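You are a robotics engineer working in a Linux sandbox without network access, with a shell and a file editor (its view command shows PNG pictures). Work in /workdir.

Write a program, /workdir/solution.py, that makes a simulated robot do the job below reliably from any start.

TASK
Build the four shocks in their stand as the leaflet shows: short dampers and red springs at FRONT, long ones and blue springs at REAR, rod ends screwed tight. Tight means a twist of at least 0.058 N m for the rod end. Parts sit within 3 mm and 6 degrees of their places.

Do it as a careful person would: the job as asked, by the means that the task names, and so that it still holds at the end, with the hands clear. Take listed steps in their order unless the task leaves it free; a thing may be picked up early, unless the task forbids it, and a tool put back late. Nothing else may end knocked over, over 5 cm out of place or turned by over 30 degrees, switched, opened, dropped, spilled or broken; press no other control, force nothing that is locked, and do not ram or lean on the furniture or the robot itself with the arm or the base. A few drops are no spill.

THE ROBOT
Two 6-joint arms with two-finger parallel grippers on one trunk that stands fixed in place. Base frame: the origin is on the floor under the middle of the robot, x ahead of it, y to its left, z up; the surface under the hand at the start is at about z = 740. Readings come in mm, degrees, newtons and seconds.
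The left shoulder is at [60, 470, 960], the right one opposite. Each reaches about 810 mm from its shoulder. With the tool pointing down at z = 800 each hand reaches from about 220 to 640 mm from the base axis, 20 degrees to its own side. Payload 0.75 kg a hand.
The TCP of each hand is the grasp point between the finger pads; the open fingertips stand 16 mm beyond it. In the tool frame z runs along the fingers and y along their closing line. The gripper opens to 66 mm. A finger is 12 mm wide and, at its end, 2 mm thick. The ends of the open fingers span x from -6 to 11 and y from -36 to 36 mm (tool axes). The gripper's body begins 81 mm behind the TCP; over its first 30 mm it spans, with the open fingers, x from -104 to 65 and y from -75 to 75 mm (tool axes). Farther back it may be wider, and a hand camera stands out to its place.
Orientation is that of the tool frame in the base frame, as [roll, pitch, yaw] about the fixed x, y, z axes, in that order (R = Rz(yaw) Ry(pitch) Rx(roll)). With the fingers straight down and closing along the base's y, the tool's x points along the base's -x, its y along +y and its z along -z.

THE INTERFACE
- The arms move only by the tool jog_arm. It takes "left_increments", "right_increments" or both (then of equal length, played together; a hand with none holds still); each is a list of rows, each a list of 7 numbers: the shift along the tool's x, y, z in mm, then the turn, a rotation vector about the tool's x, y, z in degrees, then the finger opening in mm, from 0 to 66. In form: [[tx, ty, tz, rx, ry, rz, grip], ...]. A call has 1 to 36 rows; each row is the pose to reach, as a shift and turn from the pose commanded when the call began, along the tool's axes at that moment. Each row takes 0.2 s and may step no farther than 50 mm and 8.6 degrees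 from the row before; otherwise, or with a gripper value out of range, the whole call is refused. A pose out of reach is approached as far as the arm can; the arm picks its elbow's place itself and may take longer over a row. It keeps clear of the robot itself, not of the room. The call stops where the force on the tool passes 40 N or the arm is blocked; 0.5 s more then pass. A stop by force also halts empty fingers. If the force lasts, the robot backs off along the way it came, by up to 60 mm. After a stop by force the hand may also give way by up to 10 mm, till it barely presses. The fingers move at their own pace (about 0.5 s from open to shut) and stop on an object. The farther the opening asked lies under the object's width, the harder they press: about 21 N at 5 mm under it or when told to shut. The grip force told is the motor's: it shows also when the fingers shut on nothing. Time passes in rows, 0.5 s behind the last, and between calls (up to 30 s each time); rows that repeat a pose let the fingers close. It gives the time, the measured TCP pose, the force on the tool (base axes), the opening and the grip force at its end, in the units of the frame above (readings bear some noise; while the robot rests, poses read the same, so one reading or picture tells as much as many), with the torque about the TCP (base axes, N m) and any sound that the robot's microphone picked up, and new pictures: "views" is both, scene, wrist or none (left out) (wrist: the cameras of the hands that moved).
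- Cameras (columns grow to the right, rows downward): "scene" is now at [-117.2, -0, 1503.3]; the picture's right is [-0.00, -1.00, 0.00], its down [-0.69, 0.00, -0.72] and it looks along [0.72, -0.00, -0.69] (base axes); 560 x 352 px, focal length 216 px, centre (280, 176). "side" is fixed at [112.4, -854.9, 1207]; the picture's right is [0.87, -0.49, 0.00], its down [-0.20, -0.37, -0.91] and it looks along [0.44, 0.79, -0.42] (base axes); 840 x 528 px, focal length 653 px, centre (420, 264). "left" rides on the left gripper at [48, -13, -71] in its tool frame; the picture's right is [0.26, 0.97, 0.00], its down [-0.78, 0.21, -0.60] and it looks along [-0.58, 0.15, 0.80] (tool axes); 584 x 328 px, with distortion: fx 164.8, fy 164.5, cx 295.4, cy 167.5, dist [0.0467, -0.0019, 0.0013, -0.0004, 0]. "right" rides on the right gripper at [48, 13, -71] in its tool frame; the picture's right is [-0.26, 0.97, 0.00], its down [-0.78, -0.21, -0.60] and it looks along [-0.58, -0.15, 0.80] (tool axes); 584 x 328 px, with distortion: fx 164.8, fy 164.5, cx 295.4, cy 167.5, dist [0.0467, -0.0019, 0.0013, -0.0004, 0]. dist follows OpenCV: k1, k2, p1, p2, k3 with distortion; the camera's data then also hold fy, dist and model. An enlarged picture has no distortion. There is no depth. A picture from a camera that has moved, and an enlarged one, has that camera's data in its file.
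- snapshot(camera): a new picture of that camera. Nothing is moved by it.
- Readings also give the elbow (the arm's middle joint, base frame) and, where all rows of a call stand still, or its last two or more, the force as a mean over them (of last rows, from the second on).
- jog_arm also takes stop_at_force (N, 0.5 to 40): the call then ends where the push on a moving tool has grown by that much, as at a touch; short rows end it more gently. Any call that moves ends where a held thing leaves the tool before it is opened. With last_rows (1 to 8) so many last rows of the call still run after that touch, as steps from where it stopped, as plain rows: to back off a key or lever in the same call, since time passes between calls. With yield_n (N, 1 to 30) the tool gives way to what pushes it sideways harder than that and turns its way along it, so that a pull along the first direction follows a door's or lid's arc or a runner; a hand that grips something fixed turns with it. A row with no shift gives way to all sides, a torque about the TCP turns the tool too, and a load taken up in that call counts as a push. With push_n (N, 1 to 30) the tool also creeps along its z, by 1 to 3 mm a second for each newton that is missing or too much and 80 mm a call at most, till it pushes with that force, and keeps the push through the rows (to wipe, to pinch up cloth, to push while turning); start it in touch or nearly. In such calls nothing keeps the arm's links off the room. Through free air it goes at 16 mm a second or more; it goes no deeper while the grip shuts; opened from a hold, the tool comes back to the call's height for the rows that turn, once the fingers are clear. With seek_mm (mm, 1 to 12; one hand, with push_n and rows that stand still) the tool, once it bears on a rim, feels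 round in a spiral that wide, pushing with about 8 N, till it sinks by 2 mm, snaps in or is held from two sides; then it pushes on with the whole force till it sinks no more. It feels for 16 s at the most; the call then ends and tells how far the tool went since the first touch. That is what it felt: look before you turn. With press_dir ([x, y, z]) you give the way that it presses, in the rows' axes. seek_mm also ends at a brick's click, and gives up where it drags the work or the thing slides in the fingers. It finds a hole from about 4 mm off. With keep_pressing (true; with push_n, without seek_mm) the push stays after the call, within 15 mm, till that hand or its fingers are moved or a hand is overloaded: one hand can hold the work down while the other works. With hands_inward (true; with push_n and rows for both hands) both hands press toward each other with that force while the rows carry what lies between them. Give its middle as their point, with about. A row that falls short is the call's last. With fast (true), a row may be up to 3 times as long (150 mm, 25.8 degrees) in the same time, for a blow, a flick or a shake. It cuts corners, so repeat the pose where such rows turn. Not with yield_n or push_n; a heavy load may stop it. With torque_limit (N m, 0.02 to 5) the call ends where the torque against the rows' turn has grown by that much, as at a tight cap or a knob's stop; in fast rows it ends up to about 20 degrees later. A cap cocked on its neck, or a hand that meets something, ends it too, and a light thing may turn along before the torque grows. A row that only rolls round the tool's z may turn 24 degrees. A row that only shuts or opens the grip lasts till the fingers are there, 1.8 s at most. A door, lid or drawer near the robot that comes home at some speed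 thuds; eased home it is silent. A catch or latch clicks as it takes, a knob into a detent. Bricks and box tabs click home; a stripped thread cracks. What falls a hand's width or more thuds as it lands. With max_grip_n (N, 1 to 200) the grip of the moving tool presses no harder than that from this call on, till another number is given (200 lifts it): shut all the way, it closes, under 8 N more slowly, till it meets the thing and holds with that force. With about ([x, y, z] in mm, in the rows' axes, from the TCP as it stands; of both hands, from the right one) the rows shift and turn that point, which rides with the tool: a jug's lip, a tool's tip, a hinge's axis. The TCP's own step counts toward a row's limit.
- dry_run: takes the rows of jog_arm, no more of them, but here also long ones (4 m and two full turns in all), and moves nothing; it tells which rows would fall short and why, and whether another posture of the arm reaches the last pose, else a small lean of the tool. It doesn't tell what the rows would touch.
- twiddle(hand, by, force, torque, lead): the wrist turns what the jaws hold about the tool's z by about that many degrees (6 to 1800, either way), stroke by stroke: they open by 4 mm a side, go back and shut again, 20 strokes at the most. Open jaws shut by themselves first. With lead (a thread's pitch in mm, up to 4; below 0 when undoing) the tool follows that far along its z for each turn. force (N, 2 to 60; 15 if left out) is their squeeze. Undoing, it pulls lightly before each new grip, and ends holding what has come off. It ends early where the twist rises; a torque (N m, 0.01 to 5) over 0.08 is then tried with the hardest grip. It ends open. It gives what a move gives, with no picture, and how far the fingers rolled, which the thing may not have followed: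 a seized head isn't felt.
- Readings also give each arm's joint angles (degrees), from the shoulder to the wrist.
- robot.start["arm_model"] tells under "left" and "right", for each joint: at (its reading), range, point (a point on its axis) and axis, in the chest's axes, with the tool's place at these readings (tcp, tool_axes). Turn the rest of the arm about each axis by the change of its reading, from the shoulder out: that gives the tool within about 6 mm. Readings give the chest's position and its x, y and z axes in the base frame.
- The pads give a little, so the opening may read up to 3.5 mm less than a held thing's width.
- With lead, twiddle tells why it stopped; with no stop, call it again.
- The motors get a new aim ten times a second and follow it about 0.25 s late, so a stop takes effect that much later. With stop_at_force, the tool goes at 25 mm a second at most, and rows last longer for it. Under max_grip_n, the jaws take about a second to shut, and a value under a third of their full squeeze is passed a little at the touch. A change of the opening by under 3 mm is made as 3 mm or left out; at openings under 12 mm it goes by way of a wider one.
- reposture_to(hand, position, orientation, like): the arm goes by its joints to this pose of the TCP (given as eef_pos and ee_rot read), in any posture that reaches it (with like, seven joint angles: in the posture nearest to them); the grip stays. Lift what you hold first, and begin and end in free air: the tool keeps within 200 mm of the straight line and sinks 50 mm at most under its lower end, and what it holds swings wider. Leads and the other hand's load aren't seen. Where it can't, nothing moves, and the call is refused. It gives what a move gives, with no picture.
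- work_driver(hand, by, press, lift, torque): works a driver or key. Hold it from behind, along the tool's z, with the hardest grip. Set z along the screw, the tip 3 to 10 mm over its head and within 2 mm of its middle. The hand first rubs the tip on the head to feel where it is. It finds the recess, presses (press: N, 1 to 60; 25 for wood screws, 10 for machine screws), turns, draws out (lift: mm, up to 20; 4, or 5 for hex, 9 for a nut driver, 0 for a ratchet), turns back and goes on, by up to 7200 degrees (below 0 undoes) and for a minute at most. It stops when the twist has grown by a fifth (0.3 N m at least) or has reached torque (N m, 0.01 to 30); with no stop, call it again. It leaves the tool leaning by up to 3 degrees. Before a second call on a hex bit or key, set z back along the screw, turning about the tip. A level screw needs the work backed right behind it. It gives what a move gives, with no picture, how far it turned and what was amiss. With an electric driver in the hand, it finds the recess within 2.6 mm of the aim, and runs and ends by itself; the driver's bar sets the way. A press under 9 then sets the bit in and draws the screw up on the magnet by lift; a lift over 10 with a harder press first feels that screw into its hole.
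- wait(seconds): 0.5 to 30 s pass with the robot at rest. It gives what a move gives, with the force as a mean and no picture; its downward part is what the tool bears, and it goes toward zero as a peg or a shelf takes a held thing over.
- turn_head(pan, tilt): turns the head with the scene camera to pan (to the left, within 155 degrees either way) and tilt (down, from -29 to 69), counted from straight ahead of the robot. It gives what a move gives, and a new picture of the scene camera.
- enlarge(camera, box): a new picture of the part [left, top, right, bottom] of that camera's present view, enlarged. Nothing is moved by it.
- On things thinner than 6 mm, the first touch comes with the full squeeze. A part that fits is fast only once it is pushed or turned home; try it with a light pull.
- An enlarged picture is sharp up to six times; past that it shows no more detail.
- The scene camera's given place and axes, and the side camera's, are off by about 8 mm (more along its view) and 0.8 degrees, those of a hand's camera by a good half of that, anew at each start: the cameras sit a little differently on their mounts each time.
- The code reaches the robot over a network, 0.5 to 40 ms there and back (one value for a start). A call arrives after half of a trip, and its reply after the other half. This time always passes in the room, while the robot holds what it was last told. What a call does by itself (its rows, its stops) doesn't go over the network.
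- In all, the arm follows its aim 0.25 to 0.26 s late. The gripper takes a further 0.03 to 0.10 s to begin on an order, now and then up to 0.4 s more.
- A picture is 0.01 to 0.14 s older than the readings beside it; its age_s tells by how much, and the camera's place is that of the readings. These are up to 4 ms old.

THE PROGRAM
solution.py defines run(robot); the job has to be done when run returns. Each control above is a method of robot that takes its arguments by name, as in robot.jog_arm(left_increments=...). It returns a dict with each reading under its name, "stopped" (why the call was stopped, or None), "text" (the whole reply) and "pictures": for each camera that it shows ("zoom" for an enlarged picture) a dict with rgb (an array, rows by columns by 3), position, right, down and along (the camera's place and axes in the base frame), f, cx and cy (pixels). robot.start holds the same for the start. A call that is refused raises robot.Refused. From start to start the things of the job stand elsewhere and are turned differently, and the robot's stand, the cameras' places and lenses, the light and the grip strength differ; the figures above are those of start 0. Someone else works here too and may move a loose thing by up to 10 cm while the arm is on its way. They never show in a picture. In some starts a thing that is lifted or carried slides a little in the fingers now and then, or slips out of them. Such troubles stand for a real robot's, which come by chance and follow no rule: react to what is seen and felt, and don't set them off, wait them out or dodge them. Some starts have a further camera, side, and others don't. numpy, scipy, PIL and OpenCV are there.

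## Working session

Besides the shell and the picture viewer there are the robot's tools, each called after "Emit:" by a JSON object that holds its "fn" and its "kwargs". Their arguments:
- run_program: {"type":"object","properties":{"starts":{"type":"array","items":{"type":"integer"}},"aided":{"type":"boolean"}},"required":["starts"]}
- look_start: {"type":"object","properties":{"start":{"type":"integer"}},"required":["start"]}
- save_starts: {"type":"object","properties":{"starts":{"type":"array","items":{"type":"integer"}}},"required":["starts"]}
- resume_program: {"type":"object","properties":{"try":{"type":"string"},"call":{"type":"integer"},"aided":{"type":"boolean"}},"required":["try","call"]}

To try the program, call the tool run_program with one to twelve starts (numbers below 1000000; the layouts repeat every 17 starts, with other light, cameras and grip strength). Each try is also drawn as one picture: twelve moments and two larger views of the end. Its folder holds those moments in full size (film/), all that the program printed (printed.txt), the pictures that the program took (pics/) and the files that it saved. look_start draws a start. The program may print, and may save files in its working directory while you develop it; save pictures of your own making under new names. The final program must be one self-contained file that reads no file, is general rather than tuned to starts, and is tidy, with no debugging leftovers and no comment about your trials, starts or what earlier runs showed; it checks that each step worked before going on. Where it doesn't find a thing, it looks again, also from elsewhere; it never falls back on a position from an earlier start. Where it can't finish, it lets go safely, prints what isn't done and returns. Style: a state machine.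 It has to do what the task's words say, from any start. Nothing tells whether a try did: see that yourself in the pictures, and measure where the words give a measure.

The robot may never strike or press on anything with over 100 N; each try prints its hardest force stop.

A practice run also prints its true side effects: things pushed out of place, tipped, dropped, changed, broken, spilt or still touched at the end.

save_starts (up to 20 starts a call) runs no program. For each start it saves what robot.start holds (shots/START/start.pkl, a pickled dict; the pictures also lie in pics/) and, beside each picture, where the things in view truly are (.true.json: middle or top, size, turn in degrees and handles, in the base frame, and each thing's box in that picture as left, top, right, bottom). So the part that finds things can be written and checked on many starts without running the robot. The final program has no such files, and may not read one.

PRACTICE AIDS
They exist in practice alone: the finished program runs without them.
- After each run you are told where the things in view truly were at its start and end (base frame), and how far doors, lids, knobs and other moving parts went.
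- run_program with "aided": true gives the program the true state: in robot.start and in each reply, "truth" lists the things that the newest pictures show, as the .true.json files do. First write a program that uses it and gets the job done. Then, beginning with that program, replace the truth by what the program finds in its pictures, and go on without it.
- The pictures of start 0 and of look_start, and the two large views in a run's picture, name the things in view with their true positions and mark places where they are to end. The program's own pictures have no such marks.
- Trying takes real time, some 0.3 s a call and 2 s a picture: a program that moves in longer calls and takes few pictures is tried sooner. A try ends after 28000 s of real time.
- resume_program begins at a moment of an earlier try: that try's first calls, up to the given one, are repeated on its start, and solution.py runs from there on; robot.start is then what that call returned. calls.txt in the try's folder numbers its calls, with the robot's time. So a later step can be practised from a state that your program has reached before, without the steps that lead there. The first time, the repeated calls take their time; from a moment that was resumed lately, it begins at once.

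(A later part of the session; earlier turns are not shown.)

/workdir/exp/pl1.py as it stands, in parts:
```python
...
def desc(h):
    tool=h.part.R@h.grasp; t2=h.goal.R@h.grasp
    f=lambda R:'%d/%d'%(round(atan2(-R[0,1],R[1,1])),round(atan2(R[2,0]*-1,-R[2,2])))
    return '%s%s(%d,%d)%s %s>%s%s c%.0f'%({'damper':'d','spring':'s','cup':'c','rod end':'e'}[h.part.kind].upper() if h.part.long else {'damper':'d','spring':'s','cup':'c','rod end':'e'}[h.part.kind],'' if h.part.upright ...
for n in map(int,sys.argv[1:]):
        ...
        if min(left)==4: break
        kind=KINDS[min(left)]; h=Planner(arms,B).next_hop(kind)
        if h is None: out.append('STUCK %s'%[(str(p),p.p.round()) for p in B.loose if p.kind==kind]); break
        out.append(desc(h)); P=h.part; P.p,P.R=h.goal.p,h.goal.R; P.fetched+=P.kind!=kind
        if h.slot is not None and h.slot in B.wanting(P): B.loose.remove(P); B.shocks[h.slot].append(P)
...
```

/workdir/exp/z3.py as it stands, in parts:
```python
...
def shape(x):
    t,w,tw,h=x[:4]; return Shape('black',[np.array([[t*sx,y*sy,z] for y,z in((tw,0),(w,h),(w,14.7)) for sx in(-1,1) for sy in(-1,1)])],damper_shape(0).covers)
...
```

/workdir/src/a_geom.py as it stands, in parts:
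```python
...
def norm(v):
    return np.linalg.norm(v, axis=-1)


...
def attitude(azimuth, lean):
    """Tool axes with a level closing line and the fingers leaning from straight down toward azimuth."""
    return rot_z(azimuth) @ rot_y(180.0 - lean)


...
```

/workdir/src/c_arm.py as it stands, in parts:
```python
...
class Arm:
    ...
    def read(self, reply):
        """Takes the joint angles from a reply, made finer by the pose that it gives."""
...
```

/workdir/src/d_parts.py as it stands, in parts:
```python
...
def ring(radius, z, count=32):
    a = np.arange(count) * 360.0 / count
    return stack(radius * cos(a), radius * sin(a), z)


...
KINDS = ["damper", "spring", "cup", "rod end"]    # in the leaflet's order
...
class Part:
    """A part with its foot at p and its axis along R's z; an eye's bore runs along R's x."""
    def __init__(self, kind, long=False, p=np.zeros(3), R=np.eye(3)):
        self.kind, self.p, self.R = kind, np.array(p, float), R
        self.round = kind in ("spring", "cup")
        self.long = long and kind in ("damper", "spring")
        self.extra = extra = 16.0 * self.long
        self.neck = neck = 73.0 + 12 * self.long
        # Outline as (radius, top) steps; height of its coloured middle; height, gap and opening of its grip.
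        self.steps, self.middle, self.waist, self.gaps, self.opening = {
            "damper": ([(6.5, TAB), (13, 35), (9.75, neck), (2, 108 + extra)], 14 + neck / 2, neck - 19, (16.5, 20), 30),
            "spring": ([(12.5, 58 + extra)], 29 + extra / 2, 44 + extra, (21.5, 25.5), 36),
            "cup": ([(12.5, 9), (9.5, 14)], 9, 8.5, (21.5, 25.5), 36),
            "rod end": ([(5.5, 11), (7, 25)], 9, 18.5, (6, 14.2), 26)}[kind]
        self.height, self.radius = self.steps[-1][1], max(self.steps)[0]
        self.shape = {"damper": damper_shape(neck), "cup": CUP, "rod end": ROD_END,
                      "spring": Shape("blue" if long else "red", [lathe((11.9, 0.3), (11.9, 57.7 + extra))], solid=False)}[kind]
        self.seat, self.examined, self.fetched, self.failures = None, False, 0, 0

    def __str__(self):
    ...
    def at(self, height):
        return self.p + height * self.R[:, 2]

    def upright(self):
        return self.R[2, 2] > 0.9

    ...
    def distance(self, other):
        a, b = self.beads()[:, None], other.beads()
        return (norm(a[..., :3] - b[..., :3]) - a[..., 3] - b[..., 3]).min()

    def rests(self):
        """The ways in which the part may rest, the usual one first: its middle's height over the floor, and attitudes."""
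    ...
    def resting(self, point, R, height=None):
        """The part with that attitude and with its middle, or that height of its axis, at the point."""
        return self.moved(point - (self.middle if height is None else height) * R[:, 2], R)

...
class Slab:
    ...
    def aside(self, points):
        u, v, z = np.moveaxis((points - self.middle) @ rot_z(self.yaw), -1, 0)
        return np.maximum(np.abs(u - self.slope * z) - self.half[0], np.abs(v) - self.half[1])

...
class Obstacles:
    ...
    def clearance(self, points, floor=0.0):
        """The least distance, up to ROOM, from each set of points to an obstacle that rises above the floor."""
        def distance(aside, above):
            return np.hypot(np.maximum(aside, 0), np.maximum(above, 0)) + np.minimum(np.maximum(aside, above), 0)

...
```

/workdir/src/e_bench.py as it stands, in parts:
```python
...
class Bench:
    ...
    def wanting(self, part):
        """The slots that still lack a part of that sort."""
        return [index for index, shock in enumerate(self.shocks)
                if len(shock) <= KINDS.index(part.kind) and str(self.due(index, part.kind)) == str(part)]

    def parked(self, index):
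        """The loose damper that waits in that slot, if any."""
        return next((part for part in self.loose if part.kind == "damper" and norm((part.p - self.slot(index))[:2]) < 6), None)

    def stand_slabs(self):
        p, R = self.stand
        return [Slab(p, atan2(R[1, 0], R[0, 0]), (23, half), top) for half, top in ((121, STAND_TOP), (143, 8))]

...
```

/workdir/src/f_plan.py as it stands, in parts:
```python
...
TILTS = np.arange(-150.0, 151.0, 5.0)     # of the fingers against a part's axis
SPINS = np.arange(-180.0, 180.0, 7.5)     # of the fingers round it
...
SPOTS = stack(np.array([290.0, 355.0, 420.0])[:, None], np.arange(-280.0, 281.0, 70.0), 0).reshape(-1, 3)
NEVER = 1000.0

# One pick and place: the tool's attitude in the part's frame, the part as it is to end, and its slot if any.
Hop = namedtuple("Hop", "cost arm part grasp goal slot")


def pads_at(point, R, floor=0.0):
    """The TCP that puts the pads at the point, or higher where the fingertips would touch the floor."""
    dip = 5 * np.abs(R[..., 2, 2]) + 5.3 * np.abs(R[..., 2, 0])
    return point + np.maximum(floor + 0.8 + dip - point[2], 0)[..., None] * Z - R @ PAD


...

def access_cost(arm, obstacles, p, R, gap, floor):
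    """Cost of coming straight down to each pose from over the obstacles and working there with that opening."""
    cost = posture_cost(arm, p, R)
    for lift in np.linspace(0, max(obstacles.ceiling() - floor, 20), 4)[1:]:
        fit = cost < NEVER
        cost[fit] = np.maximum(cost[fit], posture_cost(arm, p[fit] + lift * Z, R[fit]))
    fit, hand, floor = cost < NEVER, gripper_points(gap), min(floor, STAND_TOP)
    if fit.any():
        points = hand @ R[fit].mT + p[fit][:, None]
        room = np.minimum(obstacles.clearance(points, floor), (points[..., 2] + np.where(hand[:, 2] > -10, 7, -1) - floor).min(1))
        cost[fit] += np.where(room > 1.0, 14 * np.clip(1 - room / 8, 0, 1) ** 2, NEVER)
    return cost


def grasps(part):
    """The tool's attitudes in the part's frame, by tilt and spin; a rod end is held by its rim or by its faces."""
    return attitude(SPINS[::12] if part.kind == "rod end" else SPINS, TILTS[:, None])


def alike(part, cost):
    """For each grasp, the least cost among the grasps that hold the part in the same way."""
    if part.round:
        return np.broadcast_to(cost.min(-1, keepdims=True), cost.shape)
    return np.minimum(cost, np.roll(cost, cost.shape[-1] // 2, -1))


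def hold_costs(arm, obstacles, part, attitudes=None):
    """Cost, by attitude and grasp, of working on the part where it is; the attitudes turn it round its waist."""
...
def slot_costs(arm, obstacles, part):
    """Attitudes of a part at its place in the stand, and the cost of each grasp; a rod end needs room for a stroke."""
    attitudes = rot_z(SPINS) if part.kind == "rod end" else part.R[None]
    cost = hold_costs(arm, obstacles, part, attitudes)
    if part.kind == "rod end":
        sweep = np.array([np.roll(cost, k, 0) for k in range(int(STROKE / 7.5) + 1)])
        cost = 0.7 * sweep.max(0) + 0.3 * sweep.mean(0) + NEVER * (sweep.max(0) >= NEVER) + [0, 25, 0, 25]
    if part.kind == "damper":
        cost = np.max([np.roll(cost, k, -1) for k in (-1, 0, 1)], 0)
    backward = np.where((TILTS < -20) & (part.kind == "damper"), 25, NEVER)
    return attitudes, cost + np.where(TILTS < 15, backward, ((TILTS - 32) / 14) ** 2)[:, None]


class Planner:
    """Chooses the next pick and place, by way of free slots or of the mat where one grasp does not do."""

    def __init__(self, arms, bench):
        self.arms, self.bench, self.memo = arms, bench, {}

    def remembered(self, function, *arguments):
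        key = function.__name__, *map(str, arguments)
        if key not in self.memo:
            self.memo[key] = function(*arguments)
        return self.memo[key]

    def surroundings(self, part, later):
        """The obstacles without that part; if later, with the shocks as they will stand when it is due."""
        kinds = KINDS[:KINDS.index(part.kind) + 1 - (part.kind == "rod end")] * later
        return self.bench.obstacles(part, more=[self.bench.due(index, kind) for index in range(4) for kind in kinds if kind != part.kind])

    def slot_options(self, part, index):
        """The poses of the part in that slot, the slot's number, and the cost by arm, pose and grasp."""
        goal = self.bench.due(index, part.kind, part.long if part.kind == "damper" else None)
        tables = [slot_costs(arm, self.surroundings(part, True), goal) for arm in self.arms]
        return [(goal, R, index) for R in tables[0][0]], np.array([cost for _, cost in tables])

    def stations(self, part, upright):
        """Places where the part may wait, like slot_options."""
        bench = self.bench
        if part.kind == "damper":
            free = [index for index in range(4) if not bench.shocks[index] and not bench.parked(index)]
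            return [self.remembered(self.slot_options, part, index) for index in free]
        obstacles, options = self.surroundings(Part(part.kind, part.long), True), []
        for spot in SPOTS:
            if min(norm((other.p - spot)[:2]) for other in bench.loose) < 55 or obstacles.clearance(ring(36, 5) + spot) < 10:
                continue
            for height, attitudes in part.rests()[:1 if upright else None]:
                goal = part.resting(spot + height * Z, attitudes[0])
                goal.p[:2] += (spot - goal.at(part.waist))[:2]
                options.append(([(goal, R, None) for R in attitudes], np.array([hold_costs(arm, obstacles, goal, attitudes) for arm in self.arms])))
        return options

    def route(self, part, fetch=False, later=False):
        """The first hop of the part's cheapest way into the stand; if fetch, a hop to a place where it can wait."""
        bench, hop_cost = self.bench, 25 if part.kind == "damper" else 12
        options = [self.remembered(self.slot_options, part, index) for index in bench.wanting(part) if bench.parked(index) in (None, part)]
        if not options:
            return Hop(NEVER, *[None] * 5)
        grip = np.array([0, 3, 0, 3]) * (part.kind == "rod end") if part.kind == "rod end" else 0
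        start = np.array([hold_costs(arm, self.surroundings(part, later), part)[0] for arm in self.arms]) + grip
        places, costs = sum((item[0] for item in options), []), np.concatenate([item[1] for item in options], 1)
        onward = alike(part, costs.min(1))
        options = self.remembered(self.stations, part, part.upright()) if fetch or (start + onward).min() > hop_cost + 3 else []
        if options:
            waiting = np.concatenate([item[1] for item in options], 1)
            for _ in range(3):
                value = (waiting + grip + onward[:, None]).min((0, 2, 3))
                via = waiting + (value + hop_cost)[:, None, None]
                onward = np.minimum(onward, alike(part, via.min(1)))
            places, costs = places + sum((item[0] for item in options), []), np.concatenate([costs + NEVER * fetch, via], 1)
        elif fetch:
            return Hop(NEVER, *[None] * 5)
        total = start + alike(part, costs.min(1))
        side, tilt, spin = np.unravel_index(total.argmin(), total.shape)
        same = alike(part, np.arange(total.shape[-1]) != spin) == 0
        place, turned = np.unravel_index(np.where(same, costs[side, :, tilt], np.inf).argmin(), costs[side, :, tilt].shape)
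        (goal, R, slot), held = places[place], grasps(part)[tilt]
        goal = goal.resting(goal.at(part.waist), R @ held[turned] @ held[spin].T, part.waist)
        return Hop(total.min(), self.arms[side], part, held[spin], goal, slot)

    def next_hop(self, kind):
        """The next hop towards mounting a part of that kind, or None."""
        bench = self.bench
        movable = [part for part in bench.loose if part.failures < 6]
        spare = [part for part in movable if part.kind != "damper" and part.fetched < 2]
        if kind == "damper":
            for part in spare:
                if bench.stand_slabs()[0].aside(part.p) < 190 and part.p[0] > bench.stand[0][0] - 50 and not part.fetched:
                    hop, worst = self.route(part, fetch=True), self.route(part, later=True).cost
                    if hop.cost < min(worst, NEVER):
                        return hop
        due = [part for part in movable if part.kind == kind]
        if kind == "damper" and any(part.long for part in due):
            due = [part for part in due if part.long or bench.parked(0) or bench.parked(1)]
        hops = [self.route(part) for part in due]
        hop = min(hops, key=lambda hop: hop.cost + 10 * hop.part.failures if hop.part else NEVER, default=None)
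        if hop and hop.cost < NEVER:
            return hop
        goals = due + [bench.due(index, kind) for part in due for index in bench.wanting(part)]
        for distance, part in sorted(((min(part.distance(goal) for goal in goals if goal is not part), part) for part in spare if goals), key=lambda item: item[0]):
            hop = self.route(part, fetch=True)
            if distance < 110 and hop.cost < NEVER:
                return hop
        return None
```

```bash
cd /workdir && python3 - <<'E'
s=open('src/f_plan.py').read()
s=s.replace('''# One pick and place: the tool's attitude in the part's frame, the part as it is to end, and its slot if any.
Hop = namedtuple("Hop", "cost arm part grasp goal slot")
''','''# One pick and place: the tool's attitude in the part's frame, the part as it is to end, its slot if any,
# and whether the grasp is a mere pinch that lets the part turn in the fingers.
Hop = namedtuple("Hop", "cost arm part grasp goal slot pinch", defaults=[NEVER] + [None] * 5 + [False])
PINCH_WAIST, PINCH_OPENING = 12.5, 34
''')
s=s.replace("Hop(NEVER, *[None] * 5)","Hop()")
s=s.replace("""    backward = np.where((TILTS < -20) & (part.kind == "damper"), 25, NEVER)
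    return attitudes, cost + np.where(TILTS < 15, backward, ((TILTS - 32) / 14) ** 2)[:, None]""","""    backward = np.where((TILTS < -20) & (part.kind == "damper"), 25, NEVER)
    steep = np.where(part.kind == "rod end", 15 * (TILTS > 50), 0)
    return attitudes, cost + np.where(TILTS < 15, backward, ((TILTS - 32) / 14) ** 2 + steep)[:, None]""")
a=s.index("class Planner:")
s=s[:a]+'''class Planner:
    """Chooses the next pick and place, by way of free slots or of the mat where one grasp does not do."""

    def __init__(self, arms, bench, failed):
        self.arms, self.bench, self.failed, self.memo = arms, bench, failed, {}

    def remembered(self, function, part, *arguments):
        key = function.__name__, part if part.kind == "damper" else str(part), arguments
        if key not in self.memo:
            self.memo[key] = function(part, *arguments)
        return self.memo[key]

    def surroundings(self, part, later):
        """The obstacles without that part; if later, with the shocks as they will stand when it is due."""
        kinds = KINDS[:KINDS.index(part.kind)] if later else []
        return self.bench.obstacles(part, more=[self.bench.due(index, kind) for index in range(4) for kind in kinds])

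    def shunned(self, part, tools):
        """Extra cost of the tool's attitudes that are like those of failed tries on the same spot."""
        tried = [R for point, R in self.failed if norm(point - part.at(part.middle)) < 15]
        return sum((12 * np.exp((np.sum(tools * R, (-1, -2)) - 3) / 0.15) for R in tried), np.zeros(tools.shape[:-2]))

    def slot_options(self, part, index):
        """The poses of the part in that slot, and the cost by arm, pose and grasp."""
        goal = self.bench.due(index, part.kind, part.long if part.kind == "damper" else None)
        tables = [slot_costs(arm, self.surroundings(part, True), goal) for arm in self.arms]
        return [(goal, R, index) for R in tables[0][0]], np.array([cost for _, cost in tables])

    def free_spots(self):
        obstacles = self.bench.obstacles()
        return [spot for spot in SPOTS if obstacles.clearance(np.r_[ring(36, 5), ring(18, 5)] + spot) > 10]

    def stations(self, part, upright):
        """Places where the part may wait, like slot_options."""
        bench = self.bench
        if part.kind == "damper":
            free = [index for index in range(4) if not bench.shocks[index] and not bench.parked(index)]
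            return [self.remembered(self.slot_options, part, index) for index in free]
        obstacles, options = self.surroundings(Part(part.kind, part.long), True), []
        for spot in self.free_spots():
            for height, attitudes in part.rests()[:1 if upright else None]:
                goal = part.resting(spot + height * Z, attitudes[0])
                goal.p[:2] += (spot - goal.at(part.waist))[:2]
                costs = np.array([hold_costs(arm, obstacles, goal, attitudes) for arm in self.arms])
                options.append(([(goal, R, None) for R in attitudes], costs))
        return options

    def route(self, part, fetch=False, later=False):
        """The first hop of the part's cheapest way into the stand; if fetch, a hop to a place where it can wait."""
        bench, hop_cost = self.bench, 25 if part.kind == "damper" else 12
        options = [self.remembered(self.slot_options, part, index) for index in bench.wanting(part) if bench.parked(index) in (None, part)]
        if not options:
            return Hop()
        faces = np.array([0, 3, 0, 3]) if part.kind == "rod end" else 0
        start = np.array([hold_costs(arm, self.surroundings(part, later), part)[0] for arm in self.arms])
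        start += faces + self.shunned(part, part.R @ grasps(part))
        places, costs = sum((item[0] for item in options), []), np.concatenate([item[1] for item in options], 1)
        onward = alike(part, costs.min(1))
        options = self.remembered(self.stations, part, part.upright()) if fetch or (start + onward).min() > hop_cost + 3 else []
        costs = costs + NEVER * fetch
        if options:
            waiting = np.concatenate([item[1] for item in options], 1)
            for _ in range(3):
                via = waiting + ((waiting + faces + onward[:, None]).min((0, 2, 3)) + hop_cost)[:, None, None]
                onward = np.minimum(onward, alike(part, via.min(1)))
            places, costs = places + sum((item[0] for item in options), []), np.concatenate([costs, via], 1)
        total = start + alike(part, costs.min(1))
        side, tilt, spin = np.unravel_index(total.argmin(), total.shape)
        choice = np.where(alike(part, np.arange(total.shape[-1]) != spin), np.inf, costs[side, :, tilt])
        place, turned = np.unravel_index(choice.argmin(), choice.shape)
        (goal, R, slot), held = places[place], grasps(part)[tilt]
        goal = goal.resting(goal.at(part.waist), R @ held[turned] @ held[spin].T, part.waist)
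        return Hop(total.min(), self.arms[side], part, held[spin], goal, slot)

    def pinch(self, part, leeway):
        """A hop that brings a lying rod end out into the open, gripped any way round; leeway shrinks the obstacles."""
        tools, floor, best = attitude(SPINS, TILTS[np.abs(TILTS - 5) < 48, None]), part.floor(), Hop()
        obstacles, spots = self.bench.obstacles(part), self.free_spots()
        crosswise = np.abs(tools[..., 1] @ part.R[:, 2])
        awkward = 10 * crosswise * np.sqrt(1 - crosswise ** 2) + 2 * crosswise + self.shunned(part, tools)
        for arm in self.arms:
            point = part.at(PINCH_WAIST)
            start = access_cost(arm, obstacles, pads_at(point, tools, floor), tools, PINCH_OPENING, floor, leeway) + awkward
            for spot in sorted(spots, key=lambda spot: norm(spot - [355, -arm.mirror * 170, 0]))[:3]:
                there = spot + (point[2] - floor) * Z
                end = access_cost(arm, obstacles, pads_at(there, tools), tools, PINCH_OPENING, 0)
                total = start + end.min(1, keepdims=True)
                lean, spin = np.unravel_index(total.argmin(), total.shape)
                if total.min() < best.cost:
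                    grasp = part.R.T @ tools[lean, spin]
                    goal = part.resting(there, tools[lean, end[lean].argmin()] @ grasp.T, PINCH_WAIST)
                    best = Hop(total.min(), arm, part, grasp, goal, None, True)
        return best

    def way_out(self, part, fetch=False):
        """The part's route, or a pinch where the route of a lying rod end is poor."""
        hop = self.route(part, fetch)
        if part.kind == "rod end" and not part.upright() and hop.cost > 42:
            pinches = [self.pinch(part, leeway) for leeway in (0, 3)]
            hop = min(hop, *(pinch._replace(cost=pinch.cost + extra) for pinch, extra in zip(pinches, (42, 70))), key=lambda hop: hop.cost)
        return hop

    def next_hop(self, kind):
        """The next hop towards mounting a part of that kind, or None."""
        bench = self.bench
        spare = [part for part in bench.loose if part.kind != "damper"]
        if kind == "damper":
            for part in spare:
                if bench.stand_slabs()[0].aside(part.p) < 170 and part.p[0] > bench.stand[0][0] - 50:
                    later = self.route(part, later=True).cost
                    hop = self.way_out(part, fetch=True) if later > 15 else Hop()
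                    if hop.cost < min(later - 3, NEVER):
                        return hop
        due = [part for part in bench.loose if part.kind == kind]
        if kind == "damper":
            due = [part for part in due if part.long] or due
        hop = min((self.way_out(part) for part in due), key=lambda hop: hop.cost, default=Hop())
        if hop.cost < NEVER:
            return hop
        goals = due + [bench.due(index, kind) for part in due for index in bench.wanting(part)]
        distances = {part: min((part.distance(goal) for goal in goals if goal is not part), default=np.inf) for part in spare}
        hops = (self.way_out(part, fetch=True) for part in sorted(spare, key=distances.get) if distances[part] < 110)
        return next((hop for hop in hops if hop.cost < NEVER), None)
'''
s=s.replace("def access_cost(arm, obstacles, p, R, gap, floor):","def access_cost(arm, obstacles, p, R, gap, floor, leeway=0.0):")
s=s.replace("room = np.minimum(obstacles.clearance(points, floor), (points","room = np.minimum(obstacles.clearance(points, floor) + leeway, (points")
open('src/f_plan.py','w').write(s)
s=open('src/d_parts.py').read()
s=s.replace("        self.seat, self.examined, self.fetched, self.failures = None, False, 0, 0\n","        self.seat = None\n")
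open('src/d_parts.py','w').write(s)
s=open('exp/pl1.py').read()
s=s.replace("Planner(arms,B)","Planner(arms,B,[])").replace("; P.fetched+=P.kind!=kind","").replace("h.arm.side[0].upper(),","h.arm.side[0].upper()+'P'*h.pinch,")
open('exp/pl1.py','w').write(s)
E
(python3 exp/pl1.py 0 1 2 3 4 > /tmp/a.txt & python3 exp/pl1.py 5 6 7 8 > /tmp/b.txt; wait; cat /tmp/a.txt /tmp/b.txt)
```

```text
0 19 14s c(553,-74)R 0/20>60/20(355,70) c20 | D(596,239)L -53/35>-52/35#1 c30 | e_(585,-486)R 122/-40>-75/55(290,-140) c27
1 19 23s D(597,340)L -62/35>-60/35#3 c14 | e_(521,-232)R 131/-40>-75/55(290,-140) c21 | e_(515,-325)R 87/5>45/5(355,-210) c33 | e_(341,-223)R 45/-40>-75/55(290,-140) c20
2 22 24s c(573,73)L 0/30>-68/30(290,-140) c15 | e_(640,-143)RP 53/35>-180/35(354,-145) c48 | c(316,-309)R 37/0>60/0(290,-140) c14 | e_(355,-127)R 89/45>15/-40(290,-140) c19 | e_(632,-313)RP 82/25>90/25(349,-139) c55 | e_(367,-140)R -3/45>15/-40(290,-140) c19
3 24 27s e_(585,-196)RP 172/-10>60/-10(286,-144) c80 | D(605,295)L -53/35>-53/35#1 c43 | S(468,249)L 75/60>-23/60#3 c11 | e_(629,-421)R -112/-40>-60/55(355,-140) c21 | e_(297,-130)R 52/-5>30/-5(290,0) c37 | e_(305,9)L -150/-40>45/55(355,140) c24 | e_(641,-291)RP 38/10>53/10(351,-144) c79 | e_(362,-129)R 54/10>60/10(290,70) c37 | e_(299,85)L -120/-40>-30/55(290,-140) c25
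4 21 18s c(561,25)L -7/30>-68/30(290,-140) c24 | e_(573,-73)R 70/30>120/30(290,-70) c36 | e_(587,-88)R 161/-40>120/55(355,-70) c33 | D(564,352)L 89/40>-82/40#3 c11 | e(509,-241)R 41/-5>105/-5(290,-140) c13 | e_(299,-85)R 120/-40>-75/55(290,-140) c20
5 20 11s c(497,-60)R 83/20>45/20(420,-70) c14 | e(595,-259)R 24/10>105/10(290,-140) c14 | e(592,-217)R 22/15>120/15(420,-70) c14 | e(589,-175)R 13/20>120/20(420,-70) c14
6 24 35s e_(580,-176)RP 22/15>22/15(352,-134) c46 | D(585,337)L -53/25>-52/25#1 c34 | e(692,-248)R 0/35>45/35(420,70) c18 | e_(359,-151)R 113/-40>-75/55(290,-140) c20 | e_(566,-346)R -44/0>30/0(355,-280) c33 | e_(339,-289)R 30/-40>30/55(420,70) c21 | e_(713,-190)RP 7/45>-105/45(349,-207) c57 | e_(366,-215)R 153/-40>30/55(420,70) c22
7 24 31s e_(651,-94)RP -135/-35>53/-35(294,-143) c50 | e_(567,-239)RP 15/0>45/0(423,-135) c79 | c(595,-65)R 68/40>22/40#1 c11 | c(610,57)L -37/30>-38/30#0 c15 | e_(280,-131)R -42/-40>180/45(290,-70) c19 | e_(411,-149)R 48/5>45/5(355,-210) c32 | e_(341,-223)R 45/-40>-60/55(355,-140) c20 | e_(554,-268)RP -7/0>45/0(350,-214) c76 | e_(364,-201)R 42/-5>-30/-5(290,-280) c34 | e_(305,-289)R 150/-40>-75/55(290,-140) c21
8 19 20s c(574,25)L -23/30>-68/30(290,-140) c20 | D(584,329)L -34/45>-22/45#3 c11 | e(567,-133)R 37/20>45/20(420,0) c16 | e_(619,-355)R -27/50>105/-45(290,-140) c27
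```

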